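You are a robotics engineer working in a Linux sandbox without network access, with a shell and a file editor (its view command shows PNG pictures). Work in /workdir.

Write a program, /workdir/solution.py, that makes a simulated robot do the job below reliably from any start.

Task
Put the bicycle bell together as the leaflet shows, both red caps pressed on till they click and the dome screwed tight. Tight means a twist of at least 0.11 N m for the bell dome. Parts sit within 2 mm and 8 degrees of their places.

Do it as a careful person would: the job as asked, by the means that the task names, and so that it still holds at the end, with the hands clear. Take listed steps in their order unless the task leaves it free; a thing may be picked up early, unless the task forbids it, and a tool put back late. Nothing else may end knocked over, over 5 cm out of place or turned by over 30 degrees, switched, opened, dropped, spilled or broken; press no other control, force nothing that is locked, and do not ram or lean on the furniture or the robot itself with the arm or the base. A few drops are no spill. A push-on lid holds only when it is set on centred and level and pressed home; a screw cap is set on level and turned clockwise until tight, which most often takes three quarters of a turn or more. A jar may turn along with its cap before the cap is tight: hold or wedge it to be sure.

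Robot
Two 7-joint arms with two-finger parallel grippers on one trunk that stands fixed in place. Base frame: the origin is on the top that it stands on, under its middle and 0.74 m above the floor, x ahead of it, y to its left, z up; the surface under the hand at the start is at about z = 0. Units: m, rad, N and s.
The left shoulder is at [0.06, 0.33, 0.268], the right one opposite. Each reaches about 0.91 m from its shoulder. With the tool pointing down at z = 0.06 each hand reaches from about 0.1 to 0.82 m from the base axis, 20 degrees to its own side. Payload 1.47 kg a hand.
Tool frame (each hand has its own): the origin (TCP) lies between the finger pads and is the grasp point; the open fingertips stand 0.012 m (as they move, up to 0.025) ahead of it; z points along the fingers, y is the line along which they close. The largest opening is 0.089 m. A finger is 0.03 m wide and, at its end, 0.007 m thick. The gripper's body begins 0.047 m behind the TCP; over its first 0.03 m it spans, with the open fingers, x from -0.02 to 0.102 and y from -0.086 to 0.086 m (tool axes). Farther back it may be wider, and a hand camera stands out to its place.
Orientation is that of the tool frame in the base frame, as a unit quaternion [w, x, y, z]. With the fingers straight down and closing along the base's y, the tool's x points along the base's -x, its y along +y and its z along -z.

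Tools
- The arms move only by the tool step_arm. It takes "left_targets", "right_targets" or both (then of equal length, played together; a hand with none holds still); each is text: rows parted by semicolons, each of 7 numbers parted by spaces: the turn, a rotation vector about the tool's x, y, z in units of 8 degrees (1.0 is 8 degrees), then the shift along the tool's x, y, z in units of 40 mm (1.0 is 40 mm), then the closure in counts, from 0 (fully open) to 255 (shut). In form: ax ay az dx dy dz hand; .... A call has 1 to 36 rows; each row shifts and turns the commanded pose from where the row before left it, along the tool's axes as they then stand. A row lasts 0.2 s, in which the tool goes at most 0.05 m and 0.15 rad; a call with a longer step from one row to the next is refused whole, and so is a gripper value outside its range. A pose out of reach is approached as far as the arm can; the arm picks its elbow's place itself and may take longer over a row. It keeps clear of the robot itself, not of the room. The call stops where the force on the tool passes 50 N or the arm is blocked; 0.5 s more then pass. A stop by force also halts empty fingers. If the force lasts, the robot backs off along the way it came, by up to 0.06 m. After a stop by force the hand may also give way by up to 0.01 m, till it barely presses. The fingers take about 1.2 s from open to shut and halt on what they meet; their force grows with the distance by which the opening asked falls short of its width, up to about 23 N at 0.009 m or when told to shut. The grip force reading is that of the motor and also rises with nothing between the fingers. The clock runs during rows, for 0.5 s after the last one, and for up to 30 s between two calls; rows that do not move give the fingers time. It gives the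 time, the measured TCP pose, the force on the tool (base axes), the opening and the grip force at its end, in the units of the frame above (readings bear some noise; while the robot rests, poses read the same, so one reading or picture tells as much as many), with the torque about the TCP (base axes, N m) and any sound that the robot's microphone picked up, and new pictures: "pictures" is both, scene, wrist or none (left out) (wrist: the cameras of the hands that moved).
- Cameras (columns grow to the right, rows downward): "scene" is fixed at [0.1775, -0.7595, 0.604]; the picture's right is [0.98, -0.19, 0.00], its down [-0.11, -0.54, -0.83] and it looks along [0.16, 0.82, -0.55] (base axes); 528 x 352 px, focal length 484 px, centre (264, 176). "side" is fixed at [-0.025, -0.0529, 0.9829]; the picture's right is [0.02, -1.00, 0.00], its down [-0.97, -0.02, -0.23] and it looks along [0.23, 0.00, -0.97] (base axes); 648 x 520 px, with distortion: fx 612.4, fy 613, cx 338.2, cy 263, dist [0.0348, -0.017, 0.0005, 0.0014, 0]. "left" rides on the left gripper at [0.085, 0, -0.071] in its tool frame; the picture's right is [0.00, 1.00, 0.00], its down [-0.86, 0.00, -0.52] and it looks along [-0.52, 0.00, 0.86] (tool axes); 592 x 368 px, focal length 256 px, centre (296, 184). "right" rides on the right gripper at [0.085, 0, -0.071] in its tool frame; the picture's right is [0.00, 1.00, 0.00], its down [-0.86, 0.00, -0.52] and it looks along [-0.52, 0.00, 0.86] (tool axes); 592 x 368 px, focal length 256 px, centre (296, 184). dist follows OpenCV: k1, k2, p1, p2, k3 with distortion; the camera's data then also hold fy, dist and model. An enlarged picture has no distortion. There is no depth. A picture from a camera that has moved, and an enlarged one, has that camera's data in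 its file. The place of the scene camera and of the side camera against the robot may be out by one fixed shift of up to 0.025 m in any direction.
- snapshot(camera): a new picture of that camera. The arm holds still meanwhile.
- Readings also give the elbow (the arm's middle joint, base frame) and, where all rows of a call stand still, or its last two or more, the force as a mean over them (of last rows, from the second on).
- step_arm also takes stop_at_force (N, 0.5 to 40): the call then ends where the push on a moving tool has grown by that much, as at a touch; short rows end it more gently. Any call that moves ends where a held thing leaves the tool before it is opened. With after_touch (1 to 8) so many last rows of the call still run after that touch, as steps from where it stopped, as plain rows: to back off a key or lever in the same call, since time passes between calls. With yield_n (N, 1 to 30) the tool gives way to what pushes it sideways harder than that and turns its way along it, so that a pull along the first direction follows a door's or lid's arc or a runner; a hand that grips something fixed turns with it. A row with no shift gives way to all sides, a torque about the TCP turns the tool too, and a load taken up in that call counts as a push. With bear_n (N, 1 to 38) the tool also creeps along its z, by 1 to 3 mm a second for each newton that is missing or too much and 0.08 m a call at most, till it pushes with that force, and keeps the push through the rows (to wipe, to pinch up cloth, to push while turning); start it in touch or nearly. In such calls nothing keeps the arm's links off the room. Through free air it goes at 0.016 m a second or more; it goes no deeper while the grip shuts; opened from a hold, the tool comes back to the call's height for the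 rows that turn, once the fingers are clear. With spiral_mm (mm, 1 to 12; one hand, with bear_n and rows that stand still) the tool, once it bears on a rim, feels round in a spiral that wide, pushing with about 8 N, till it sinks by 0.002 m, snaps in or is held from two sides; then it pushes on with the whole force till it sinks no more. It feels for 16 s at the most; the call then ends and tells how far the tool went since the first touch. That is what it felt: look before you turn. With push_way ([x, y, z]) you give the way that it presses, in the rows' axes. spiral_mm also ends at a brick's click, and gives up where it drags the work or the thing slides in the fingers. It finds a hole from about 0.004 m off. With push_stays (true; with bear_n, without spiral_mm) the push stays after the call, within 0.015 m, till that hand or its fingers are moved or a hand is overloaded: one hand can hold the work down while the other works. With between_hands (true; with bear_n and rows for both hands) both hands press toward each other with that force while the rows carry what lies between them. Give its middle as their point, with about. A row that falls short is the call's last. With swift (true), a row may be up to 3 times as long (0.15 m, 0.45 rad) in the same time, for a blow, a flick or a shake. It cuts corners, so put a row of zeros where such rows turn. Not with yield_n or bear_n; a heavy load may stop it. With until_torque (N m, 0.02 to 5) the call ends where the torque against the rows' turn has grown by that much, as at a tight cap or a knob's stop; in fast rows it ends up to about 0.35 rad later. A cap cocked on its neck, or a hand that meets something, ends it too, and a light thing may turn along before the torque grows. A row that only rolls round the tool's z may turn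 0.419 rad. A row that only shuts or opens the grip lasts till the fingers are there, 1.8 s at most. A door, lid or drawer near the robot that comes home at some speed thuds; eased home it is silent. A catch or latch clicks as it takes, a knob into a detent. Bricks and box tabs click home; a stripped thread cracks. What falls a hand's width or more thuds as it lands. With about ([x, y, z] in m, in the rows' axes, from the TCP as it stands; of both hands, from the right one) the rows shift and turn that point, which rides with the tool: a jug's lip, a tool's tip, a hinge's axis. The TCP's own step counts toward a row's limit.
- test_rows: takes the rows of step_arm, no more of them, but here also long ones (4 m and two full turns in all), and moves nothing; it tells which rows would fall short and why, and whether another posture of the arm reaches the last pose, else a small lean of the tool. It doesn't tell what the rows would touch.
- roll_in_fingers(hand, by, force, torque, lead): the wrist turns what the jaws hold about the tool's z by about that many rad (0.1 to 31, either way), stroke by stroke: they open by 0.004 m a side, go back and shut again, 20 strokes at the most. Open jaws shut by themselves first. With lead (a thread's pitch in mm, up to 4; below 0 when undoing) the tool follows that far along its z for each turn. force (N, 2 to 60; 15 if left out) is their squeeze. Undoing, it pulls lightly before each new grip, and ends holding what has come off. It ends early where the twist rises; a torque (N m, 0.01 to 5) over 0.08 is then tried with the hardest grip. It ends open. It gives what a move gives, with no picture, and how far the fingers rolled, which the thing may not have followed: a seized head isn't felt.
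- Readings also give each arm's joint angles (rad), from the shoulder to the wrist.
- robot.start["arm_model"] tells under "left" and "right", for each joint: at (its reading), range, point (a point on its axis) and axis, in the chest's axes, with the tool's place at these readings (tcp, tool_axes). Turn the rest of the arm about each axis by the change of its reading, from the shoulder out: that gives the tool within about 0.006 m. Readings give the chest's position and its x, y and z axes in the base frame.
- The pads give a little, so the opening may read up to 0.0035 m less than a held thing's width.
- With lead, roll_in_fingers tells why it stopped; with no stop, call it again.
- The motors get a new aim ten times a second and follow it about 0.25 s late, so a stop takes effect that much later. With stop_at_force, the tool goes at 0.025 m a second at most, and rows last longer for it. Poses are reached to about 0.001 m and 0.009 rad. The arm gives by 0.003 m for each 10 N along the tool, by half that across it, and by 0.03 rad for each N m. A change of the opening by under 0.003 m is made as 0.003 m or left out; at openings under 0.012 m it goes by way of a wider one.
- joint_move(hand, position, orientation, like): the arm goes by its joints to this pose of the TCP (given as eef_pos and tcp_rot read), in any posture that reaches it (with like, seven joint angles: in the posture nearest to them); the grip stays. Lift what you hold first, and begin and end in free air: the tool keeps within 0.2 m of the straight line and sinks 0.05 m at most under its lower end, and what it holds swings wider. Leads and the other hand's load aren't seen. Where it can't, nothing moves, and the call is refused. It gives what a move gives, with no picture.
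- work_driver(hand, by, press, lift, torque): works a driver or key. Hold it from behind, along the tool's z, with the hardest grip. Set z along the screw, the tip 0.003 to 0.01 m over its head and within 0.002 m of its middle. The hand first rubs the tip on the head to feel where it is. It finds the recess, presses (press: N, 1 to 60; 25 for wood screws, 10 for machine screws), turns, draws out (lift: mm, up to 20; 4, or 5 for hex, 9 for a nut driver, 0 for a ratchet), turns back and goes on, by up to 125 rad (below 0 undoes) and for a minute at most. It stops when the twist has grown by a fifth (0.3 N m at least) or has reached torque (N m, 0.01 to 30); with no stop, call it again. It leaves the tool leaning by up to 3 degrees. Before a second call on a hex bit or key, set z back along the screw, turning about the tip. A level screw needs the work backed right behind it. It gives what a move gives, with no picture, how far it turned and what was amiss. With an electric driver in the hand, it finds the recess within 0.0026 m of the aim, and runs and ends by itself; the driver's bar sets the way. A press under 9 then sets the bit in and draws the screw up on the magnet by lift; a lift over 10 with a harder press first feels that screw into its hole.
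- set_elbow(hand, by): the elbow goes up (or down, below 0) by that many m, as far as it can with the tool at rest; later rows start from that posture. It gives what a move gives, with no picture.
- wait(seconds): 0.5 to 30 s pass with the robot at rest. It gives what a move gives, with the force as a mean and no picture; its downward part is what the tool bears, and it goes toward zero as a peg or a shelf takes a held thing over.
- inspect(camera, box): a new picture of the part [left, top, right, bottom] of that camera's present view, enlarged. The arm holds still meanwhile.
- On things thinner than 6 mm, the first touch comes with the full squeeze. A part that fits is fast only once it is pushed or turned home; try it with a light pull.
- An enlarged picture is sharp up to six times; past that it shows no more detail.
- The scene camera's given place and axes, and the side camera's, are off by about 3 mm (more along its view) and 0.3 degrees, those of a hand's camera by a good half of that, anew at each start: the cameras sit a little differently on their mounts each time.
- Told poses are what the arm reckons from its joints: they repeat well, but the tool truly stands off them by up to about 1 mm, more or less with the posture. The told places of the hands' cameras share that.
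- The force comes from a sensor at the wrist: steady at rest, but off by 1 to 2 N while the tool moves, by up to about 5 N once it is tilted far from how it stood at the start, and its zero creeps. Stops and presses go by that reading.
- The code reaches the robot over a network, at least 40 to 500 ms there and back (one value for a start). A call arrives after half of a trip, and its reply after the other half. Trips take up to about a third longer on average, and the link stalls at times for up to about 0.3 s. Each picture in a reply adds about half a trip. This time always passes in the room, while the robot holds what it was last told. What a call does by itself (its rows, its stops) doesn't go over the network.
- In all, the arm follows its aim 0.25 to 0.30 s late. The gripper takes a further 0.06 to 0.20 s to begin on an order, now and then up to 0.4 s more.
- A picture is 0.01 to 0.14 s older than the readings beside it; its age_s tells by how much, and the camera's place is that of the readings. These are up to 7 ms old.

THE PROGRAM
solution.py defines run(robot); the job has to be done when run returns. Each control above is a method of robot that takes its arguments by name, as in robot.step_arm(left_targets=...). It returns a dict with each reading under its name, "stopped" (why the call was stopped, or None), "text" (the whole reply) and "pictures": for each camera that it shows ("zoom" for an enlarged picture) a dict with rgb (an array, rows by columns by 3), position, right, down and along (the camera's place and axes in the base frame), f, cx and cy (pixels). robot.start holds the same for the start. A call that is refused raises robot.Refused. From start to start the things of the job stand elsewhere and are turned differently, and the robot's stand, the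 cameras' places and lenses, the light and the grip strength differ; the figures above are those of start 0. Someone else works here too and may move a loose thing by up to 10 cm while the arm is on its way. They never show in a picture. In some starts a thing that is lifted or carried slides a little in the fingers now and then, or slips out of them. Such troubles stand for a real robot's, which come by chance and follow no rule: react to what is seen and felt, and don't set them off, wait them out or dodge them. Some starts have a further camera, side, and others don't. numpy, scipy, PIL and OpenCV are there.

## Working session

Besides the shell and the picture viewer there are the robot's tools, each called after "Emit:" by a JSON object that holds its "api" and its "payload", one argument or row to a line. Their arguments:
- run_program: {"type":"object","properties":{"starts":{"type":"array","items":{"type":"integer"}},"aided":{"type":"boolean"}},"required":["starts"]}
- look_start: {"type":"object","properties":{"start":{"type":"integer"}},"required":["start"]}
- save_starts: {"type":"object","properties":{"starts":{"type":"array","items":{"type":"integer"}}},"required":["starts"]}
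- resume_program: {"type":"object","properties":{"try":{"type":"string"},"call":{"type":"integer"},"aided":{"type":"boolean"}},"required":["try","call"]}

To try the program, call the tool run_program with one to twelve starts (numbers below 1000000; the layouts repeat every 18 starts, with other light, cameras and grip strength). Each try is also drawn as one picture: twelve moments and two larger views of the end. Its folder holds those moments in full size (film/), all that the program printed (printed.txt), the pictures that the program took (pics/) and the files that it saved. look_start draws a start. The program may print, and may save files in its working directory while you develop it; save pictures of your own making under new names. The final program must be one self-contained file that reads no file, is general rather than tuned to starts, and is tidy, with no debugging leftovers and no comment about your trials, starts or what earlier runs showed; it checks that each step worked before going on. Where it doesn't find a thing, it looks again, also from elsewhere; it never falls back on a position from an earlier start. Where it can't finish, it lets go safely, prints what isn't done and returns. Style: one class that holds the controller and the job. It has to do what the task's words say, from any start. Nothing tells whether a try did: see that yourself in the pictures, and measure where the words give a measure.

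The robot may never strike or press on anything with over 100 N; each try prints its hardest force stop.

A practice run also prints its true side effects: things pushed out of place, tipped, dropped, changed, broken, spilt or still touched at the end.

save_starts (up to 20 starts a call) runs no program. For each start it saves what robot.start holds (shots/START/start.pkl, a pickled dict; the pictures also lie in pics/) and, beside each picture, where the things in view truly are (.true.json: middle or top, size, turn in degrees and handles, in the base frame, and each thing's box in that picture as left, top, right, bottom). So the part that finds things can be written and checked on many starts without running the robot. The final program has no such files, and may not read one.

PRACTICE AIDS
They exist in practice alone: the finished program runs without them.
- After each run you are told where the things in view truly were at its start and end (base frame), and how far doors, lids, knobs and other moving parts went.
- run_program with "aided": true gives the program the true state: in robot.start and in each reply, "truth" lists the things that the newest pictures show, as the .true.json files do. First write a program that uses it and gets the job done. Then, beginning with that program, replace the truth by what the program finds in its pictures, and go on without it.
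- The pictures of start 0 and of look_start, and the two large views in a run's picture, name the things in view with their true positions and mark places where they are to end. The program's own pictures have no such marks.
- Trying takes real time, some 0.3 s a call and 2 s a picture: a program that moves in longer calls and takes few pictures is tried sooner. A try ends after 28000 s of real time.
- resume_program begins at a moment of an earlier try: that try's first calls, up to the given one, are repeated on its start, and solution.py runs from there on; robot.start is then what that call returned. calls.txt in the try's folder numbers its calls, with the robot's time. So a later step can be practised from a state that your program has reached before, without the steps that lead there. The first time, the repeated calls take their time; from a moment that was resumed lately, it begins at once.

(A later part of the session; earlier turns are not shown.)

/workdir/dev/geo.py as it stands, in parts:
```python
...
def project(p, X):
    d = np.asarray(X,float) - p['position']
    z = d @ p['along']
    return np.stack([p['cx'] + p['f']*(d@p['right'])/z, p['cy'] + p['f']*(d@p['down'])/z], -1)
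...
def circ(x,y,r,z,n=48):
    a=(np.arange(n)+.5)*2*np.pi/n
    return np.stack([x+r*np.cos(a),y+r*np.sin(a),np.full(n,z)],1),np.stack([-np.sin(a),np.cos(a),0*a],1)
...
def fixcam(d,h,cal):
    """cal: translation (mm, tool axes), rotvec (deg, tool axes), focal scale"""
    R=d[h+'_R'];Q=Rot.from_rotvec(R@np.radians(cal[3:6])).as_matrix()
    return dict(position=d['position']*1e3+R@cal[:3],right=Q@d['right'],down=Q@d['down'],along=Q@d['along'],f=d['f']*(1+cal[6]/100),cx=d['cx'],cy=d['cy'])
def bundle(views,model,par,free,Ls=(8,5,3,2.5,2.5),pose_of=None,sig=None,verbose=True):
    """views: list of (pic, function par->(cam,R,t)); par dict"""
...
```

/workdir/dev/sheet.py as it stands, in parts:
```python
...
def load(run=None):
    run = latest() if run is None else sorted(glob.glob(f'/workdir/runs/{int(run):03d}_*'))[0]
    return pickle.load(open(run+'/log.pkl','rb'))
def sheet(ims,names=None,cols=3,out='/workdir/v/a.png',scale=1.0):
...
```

View /workdir/v/a.png

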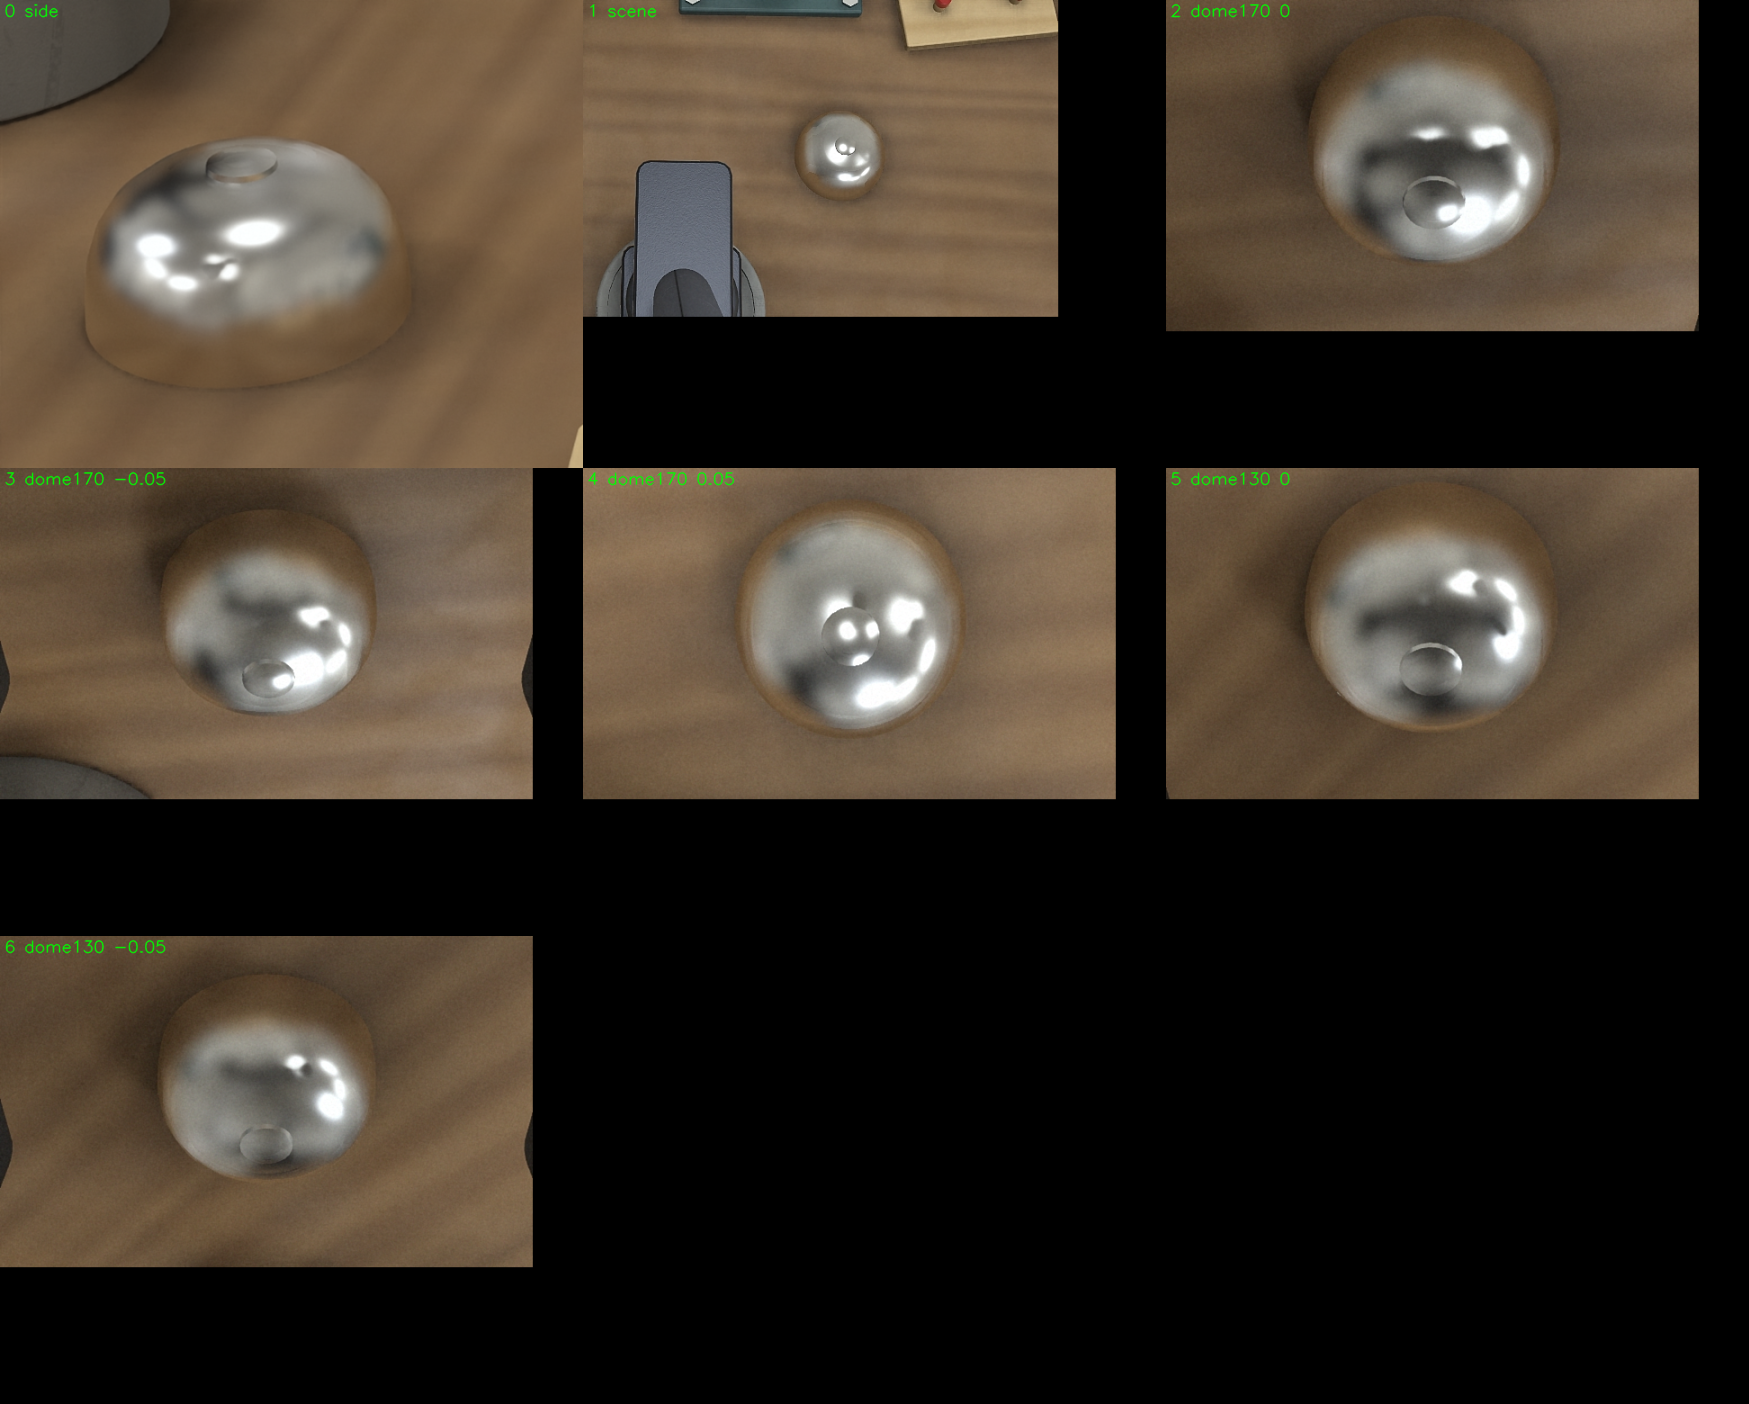

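```bash
cd /workdir/dev; cat > m_dome.py <<'E'
from geo import *;from sheet import *
L=load(9)
Z=[0,8,14,19,23,26,28]
def model(p):
    pr=[]
    for i in range(len(Z)-1):
        pr.append(('round',0,0,p[f'r{i}'],p[f'r{i+1}'],Z[i],Z[i+1],'bL' if i==0 else ''))
    pr.append(('round',0,0,p['rb'],p['rb'],p['zb0'],p['zb'],'tb'))
    return pr
par=dict(X=105,Y=-103,Z=-1,r0=29,r1=28.5,r2=26.8,r3=24,r4=20,r5=14,r6=6,rb=6.5,zb0=28,zb=30,c0=0,c1=0,c2=0)
V=[(L[i],(lambda i:lambda p:(fixcam(L[i],'left',np.array([p['c0'],p['c1'],p['c2'],0,0,0,0])),np.eye(3),np.array([p['X'],p['Y'],p['Z']])))(i)) for i in range(2,7)]
def m2(p): return model(p)[-1:]
par,o=bundle(V,m2,par,['X','Y','Z','c0','c1'],Ls=(14,10,7),sig=dict(c0=2,c1=2))
par,o=bundle(V,m2,par,['X','Y','Z','c0','c1','rb','zb0'],Ls=(4,3,2),sig=dict(c0=2,c1=2))
print({k:round(float(v),2) for k,v in par.items()})
# draw silhouettes
outs=[]
for v in V:
    cam,R,t=v[1](par);im=v[0]['rgb'].copy()
    im=np.clip((im.astype(float)-40)*1.8,0,255).astype(np.uint8)
    P=np.vstack([circ(0,0,par[f'r{i}'],Z[i],96)[0] for i in range(len(Z))])
    uv=project(cam,P+t);h=cv2.convexHull(uv.astype(np.float32))[:,0]
    for u in list(h)+list(project(cam,circ(0,0,par['rb'],par['zb'])[0]+t)): cv2.circle(im,tuple(int(round((c-.5)*16)) for c in u),10,(0,255,0),-1,cv2.LINE_AA,4)
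    outs.append(im)
sheet(outs,cols=2,scale=1.4)
E
python3 m_dome.py; python3 - <<'E'
import sys;sys.path.insert(0,'/workdir/dev')
from sheet import *
L=load(6)
sheet([L[i]['rgb'] for i in (0,4,7,18,22,23,28,31,35,38,42,13)],cols=3,out='/workdir/v/b.png')
E
```

```text
L 14 n 370 mad 1.306
L 10 n 370 mad 1.204
L 7 n 367 mad 1.169
L 4 n 364 mad 0.369
L 3 n 367 mad 0.338
L 2 n 360 mad 0.322
{'X': 105.39, 'Y': -103.63, 'Z': -1.99, 'r0': 29.0, 'r1': 28.5, 'r2': 26.8, 'r3': 24.0, 'r4': 20.0, 'r5': 14.0, 'r6': 6.0, 'rb': 6.24, 'zb0': 28.58, 'zb': 30.0, 'c0': 1.12, 'c1': 0.81, 'c2': 0.0}
```

View /workdir/v/a.png

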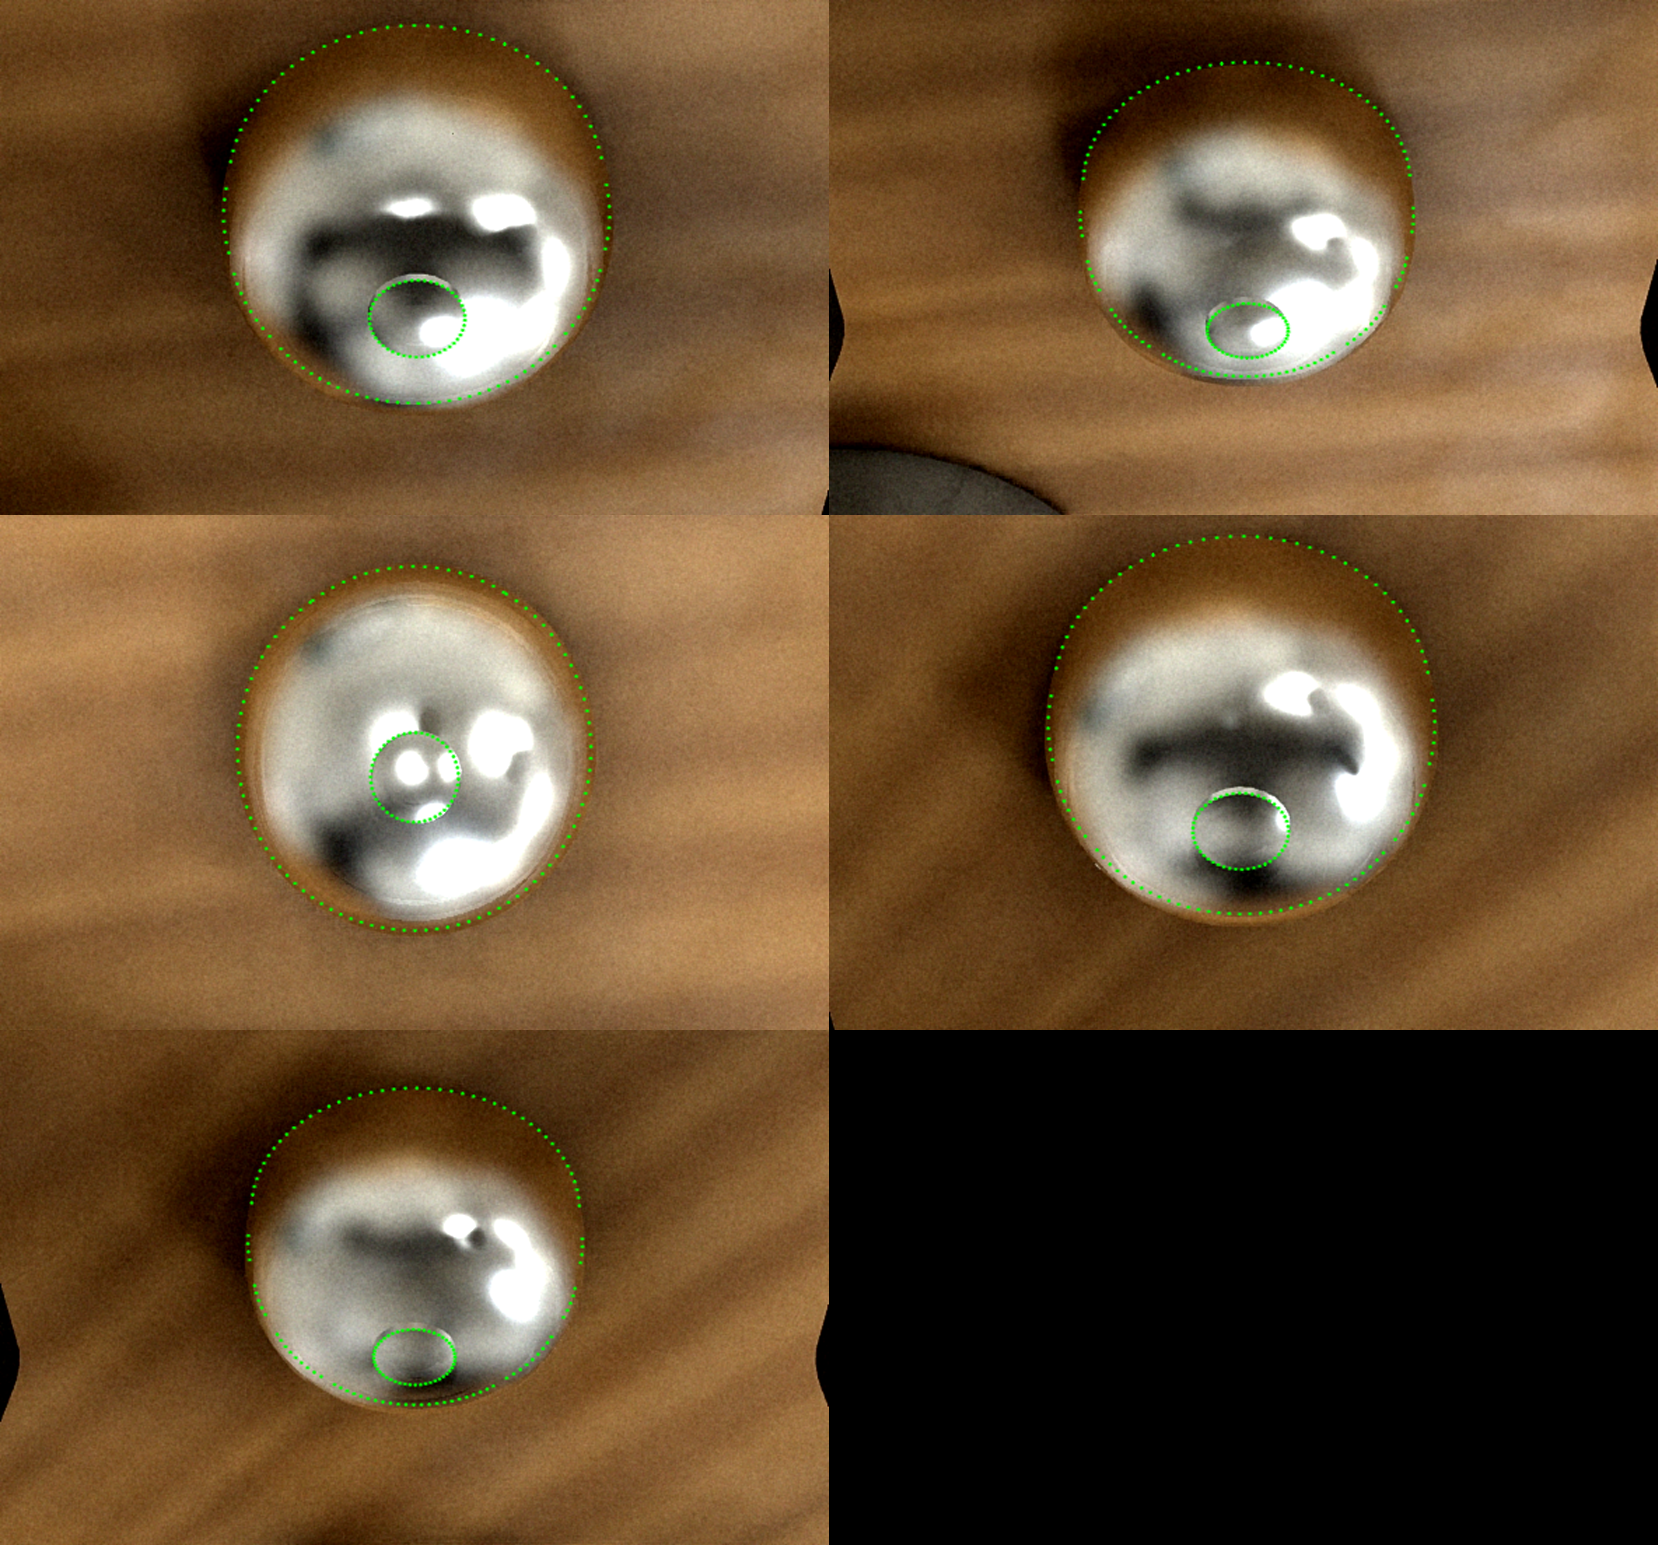

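View /workdir/v/b.png

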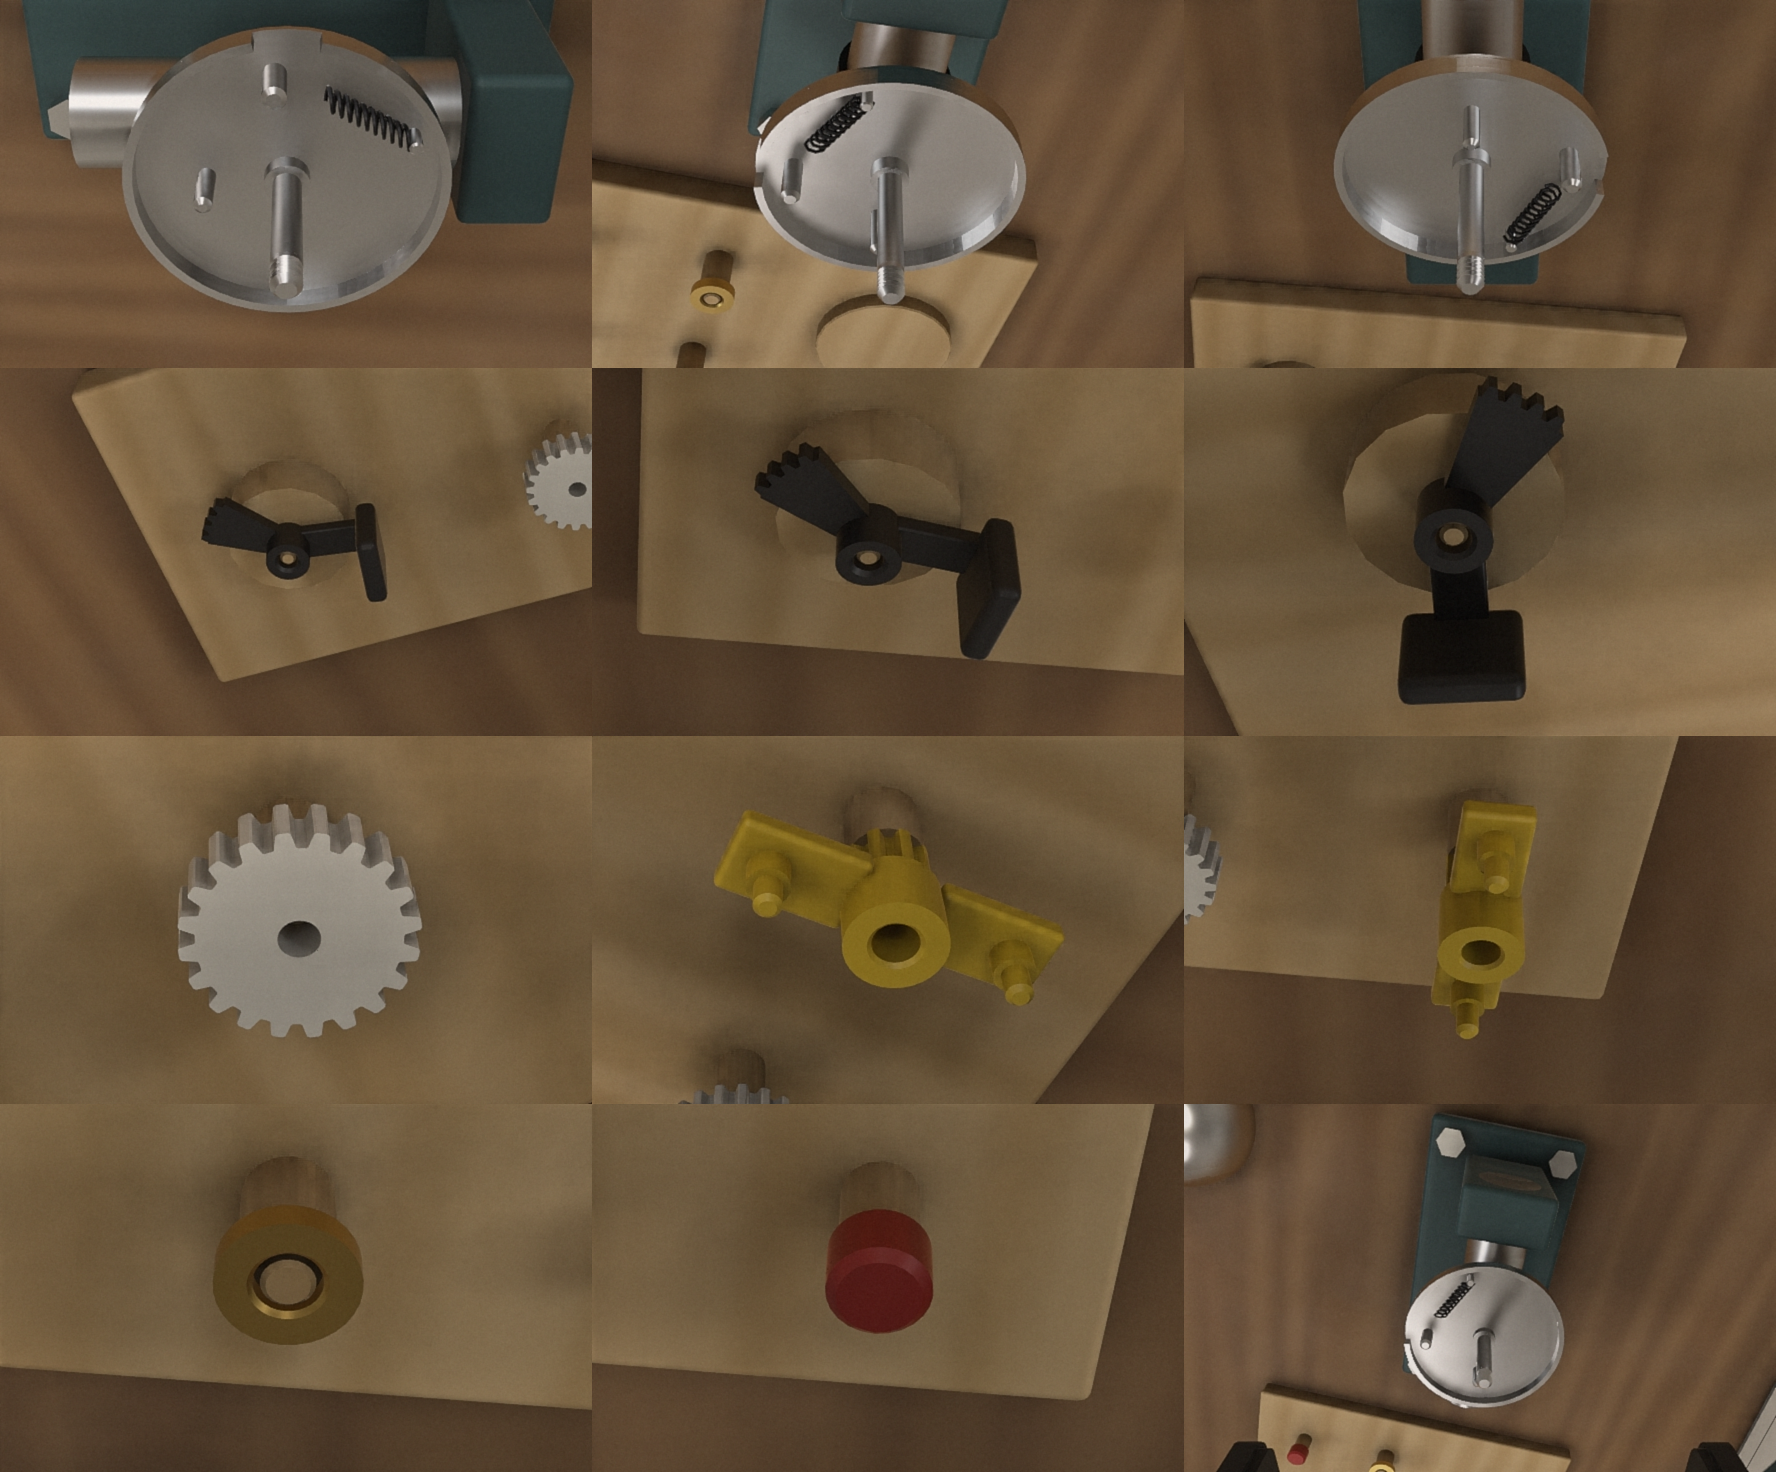

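```bash
cd /workdir; cat > dev/truth.py <<'E'
import json,glob,numpy as np
def things(n):
    T={}
    for f in glob.glob(f'/workdir/shots/{n}/pics/*.true.json'):
        for t in json.load(open(f))['things']:
            T[(t['name'],tuple(t['centre']))]=t
    return list(T.values())
E
python3 - <<'E'
import sys;sys.path.insert(0,'dev')
from truth import *
import pickle
for n in range(18):
    T=things(n);s=f'{n:2d} '
    sp=[t for t in T if t['name']=='sprocket board']
    for nm in ['thumb lever','white gear','yellow striker rotor','brass striker ring','red peg cap','bell dome']:
        for t in T:
            if t['name']==nm:
                c=np.array(t['centre'][:2])*1e3
                s+=f"{nm.split()[-1][:3]}({c[0]:.0f},{c[1]:.0f})L{np.hypot(*(c-[60,330])):.0f}R{np.hypot(*(c-[60,-330])):.0f} "
    l=[t for t in T if t['name']=='bell leaflet']
    print(s, 'leaf',l[0]['centre'][:2] if l else None,l[0]['yaw'] if l else None,'sp',sp[0]['centre'][:2] if sp else None)
S=pickle.load(open('shots/0/start.pkl','rb'))
print(S['arm_model']['left']);print(S['arm_model']['right'])
print(sorted({t['name'] for n in range(18) for t in things(n)}))
E
python3 - <<'E'
import sys;sys.path.insert(0,'/workdir/dev')
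from sheet import *
ims=[];nm=[]
for n in (1,4,9,10,13,14,15,17,22):
    S=pickle.load(open(f'/workdir/shots/{n}/start.pkl','rb'))
    k='side' if 'side' in S['pictures'] else 'scene'
    ims.append(S['pictures'][k]['rgb']);nm.append(f'{n} {k}')
sheet(ims,nm,cols=3,scale=0.9)
E
```

```text
 0 lev(300,122)L318R512 gea(239,132)L267R495 rot(192,138)L233R486 rin(200,-179)L528R206 rin(195,-231)L577R167 cap(154,-175)L514R181 cap(149,-227)L564R136 dom(102,-16)L349R317  leaf [0.499, -0.132] -88.0 sp [0.255, -0.412]
 1 lev(272,140)L285R516 gea(212,123)L257R478 rot(167,109)L246R452 rin(219,-181)L535R218 rin(211,-232)L582R180 cap(174,-174)L517R193 cap(165,-225)L565R148 dom(130,-27)L364R311  leaf [0.533, 0.045] -99.0 sp [0.255, -0.412]
 2 lev(232,93)L293R457 gea(172,104)L252R448 rot(124,111)L228R446 rin(285,-182)L559R269 rin(288,-234)L608R247 cap(239,-184)L544R231 cap(242,-236)L595R205 dom(68,-106)L436R224  leaf [0.537, -0.085] -81.0 sp [0.255, -0.412]
 3 lev(272,92)L319R472 gea(217,119)L263R476 rot(173,139)L222R482 rin(254,-167)L534R253 rin(260,-219)L584R229 cap(208,-173)L524R216 cap(215,-225)L576R187 dom(105,-103)L435R231  leaf [0.529, -0.141] -102.0 sp [0.255, -0.412]
 4 lev(237,82)L305R448 gea(176,89)L267R435 rot(128,92)L248R427 rin(163,-169)L510R191 rin(161,-221)L560R149 cap(117,-168)L501R172 cap(115,-220)L553R123 dom(254,-249)L611R210  leaf [0.506, 0.015] -92.0 sp [0.255, -0.412]
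 5 lev(245,79)L312R449 gea(185,94)L267R442 rot(138,103)L240R440 rin(224,-182)L538R221 rin(223,-234)L587R189 cap(178,-181)L524R190 cap(177,-233)L575R152 dom(350,13)L430R449  leaf [0.536, -0.158] -90.0 sp [0.255, -0.412]
 6 lev(220,178)L221R533 gea(162,155)L203R496 rot(118,136)L202R470 rin(212,-90)L447R284 rin(207,-141)L493R239 cap(166,-85)L428R267 cap(162,-137)L478R218 dom(327,11)L416R433  leaf [0.515, -0.049] -83.0 sp [0.255, -0.312]
 7 lev(291,131)L305R516 gea(233,111)L279R474 rot(188,94)L268R443 rin(248,-193)L556R233 rin(246,-245)L604R205 cap(202,-191)L540R199 cap(200,-243)L590R165 dom(81,-164)L494R167  leaf [0.515, 0.009] -101.0 sp [0.255, -0.412]
 8 lev(272,80)L328R462 gea(214,98)L278R455 rot(167,111)L244R454 rin(255,-161)L528R258 rin(276,-209)L581R248 cap(213,-179)L531R215 cap(233,-227)L583R201 dom(66,-88)L418R242  leaf [0.545, 0.011] -79.0 sp [0.255, -0.412]
 9 lev(267,194)L248R563 gea(210,214)L190R564 rot(164,229)L145R569 rin(224,-82)L443R297 rin(228,-134)L493R258 cap(179,-85)L432R272 cap(182,-137)L483R228 dom(308,13)L402R423  leaf [0.51, 0.048] -79.0 sp None
10 lev(250,610)L338R959 gea(190,599)L299R938 rot(143,590)L273R924 rin(280,309)L221R676 rin(286,258)L237R630 cap(235,304)L177R658 cap(240,253)L196R610 dom(358,358)L299R750  leaf [0.545, 0.425] -83.0 sp [0.255, 0.088]
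11 lev(287,141)L295R523 gea(227,125)L264R485 rot(181,112)L249R458 rin(159,-148)L488R207 rin(139,-196)L532R156 cap(117,-130)L464R208 cap(97,-178)L509R156 dom(320,-125)L524R331  leaf [0.546, -0.053] -83.0 sp [0.255, -0.412]
12 lev(329,104)L351R511 gea(267,105)L306R482 rot(219,104)L276R462 rin(151,-173)L511R181 rin(154,-225)L563R141 cap(105,-175)L507R161 cap(108,-227)L559R114 dom(320,-176)L569R302  leaf [0.542, -0.099] -90.0 sp [0.255, -0.412]
13 lev(293,657)L402R1014 gea(234,639)L355R984 rot(188,624)L321R963 rin(270,359)L212R720 rin(276,307)L217R673 cap(224,354)L166R703 cap(230,302)L172R654 dom(130,455)L143R788  leaf None None sp [0.255, 0.138]
14 lev(238,603)L326R950 gea(186,636)L331R974 rot(145,660)L341R994 rin(267,331)L207R693 rin(281,281)L226R650 cap(223,319)L163R669 cap(236,269)L186R624 dom(144,460)L155R794  leaf None None sp [0.255, 0.088]
15 lev(284,180)L270R557 gea(222,177)L223R532 rot(175,172)L195R515 rin(287,-102)L488R322 rin(286,-154)L534R286 cap(241,-101)L467R292 cap(240,-153)L515R252 dom(390,-21)L482R452  leaf [0.548, 0.017] -92.0 sp [0.255, -0.312]
16 lev(327,109)L347R514 gea(266,116)L297R491 rot(219,120)L263R477 rin(176,-172)L515R196 rin(163,-222)L562R149 cap(131,-160)L495R184 cap(118,-211)L544R132 dom(329,2)L424R427  leaf [0.53, -0.029] -93.0 sp [0.255, -0.412]
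17 lev(331,186)L307R583 gea(270,196)L249R566 rot(222,202)L206R556 rin(271,-88)L468R321 rin(266,-140)L513R280 cap(225,-83)L445R297 cap(220,-135)L492R252 dom(103,24)L309R357  leaf [0.523, -0.025] -88.0 sp [0.255, -0.312]
{'at': [0.69778, -0.2042, -0.01676, 1.94814, -0.00367, 1.39661, -2.45917], 'range': [[-3.05433, 3.05433], [-2.02458, 2.05949], [-3.05433, 3.05433], [-0.05236, 3.15905], [-3.05433, 3.05433], [-1.65806, 3.10669], [-3.05433, 3.05433]], 'point': [[0.06, 0.33, 0.0], [0.06, 0.33, 0.0], [0.0145, 0.3682, 0.287], [0.0544, 0.3358, 0.2976], [0.3269, 0.115, 0.3149], [0.3269, 0.115, 0.3149], [0.386, 0.067, 0.218]], 'axis': [[0.0, 0.0, -1.0], [0.6426, 0.7662, 0.0], [0.1553, -0.1303, -0.9792], [0.6298, 0.7767, -0.0034], [-0.7647, 0.6209, 0.1723], [0.6303, 0.7763, 0.0002], [-0.0009, 0.0005, 1.0]], 'slides': [False, False, False, False, False, False, False], 'tcp': [0.3861, 0.0669, 0.0682], 'tool_axes': [[-1.0, -0.0003, -0.0009], [-0.0003, 1.0, -0.0005], [0.0009, -0.0005, -1.0]]}
{'at': [1.19258, -0.92834, -0.67195, 2.29232, -0.52587, 1.64672, -2.43788], 'range': [[-3.05433, 3.05433], [-2.02458, 2.05949], [-3.05433, 3.05433], [-0.05236, 3.15905], [-3.05433, 3.05433], [-1.65806, 3.10669], [-3.05433, 3.05433]], 'point': [[0.06, -0.33, 0.0], [0.06, -0.33, 0.0], [-0.0266, -0.548, 0.1756], [0.0128, -0.5372, 0.2085], [0.2943, -0.3487, 0.301], [0.2943, -0.3487, 0.301], [0.3523, -0.2997, 0.2039]], 'axis': [[0.0, 0.0, 1.0], [-0.9293, 0.3693, 0.0], [-0.2956, -0.744, 0.5992], [-0.5896, 0.6356, 0.4984], [0.7596, 0.6461, 0.0746], [-0.6477, 0.7619, -0.0026], [0.0008, -0.0027, -1.0]], 'slides': [False, False, False, False, False, False, False], 'tcp': [0.3524, -0.3001, 0.0541], 'tool_axes': [[-1.0, -0.0008, -0.0008], [-0.0008, 1.0, -0.0027], [0.0008, -0.0027, -1.0]]}
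['bell dome', 'bell leaflet', 'black sprocket', 'brass striker ring', 'cassette leaflet', 'dome board', 'gear board', 'gold sprocket', 'new silver sprocket', 'red knurled ring', 'red peg cap', 'rusty sprocket', 'sprocket board', 'thumb lever', 'white gear', 'yellow striker rotor']
```

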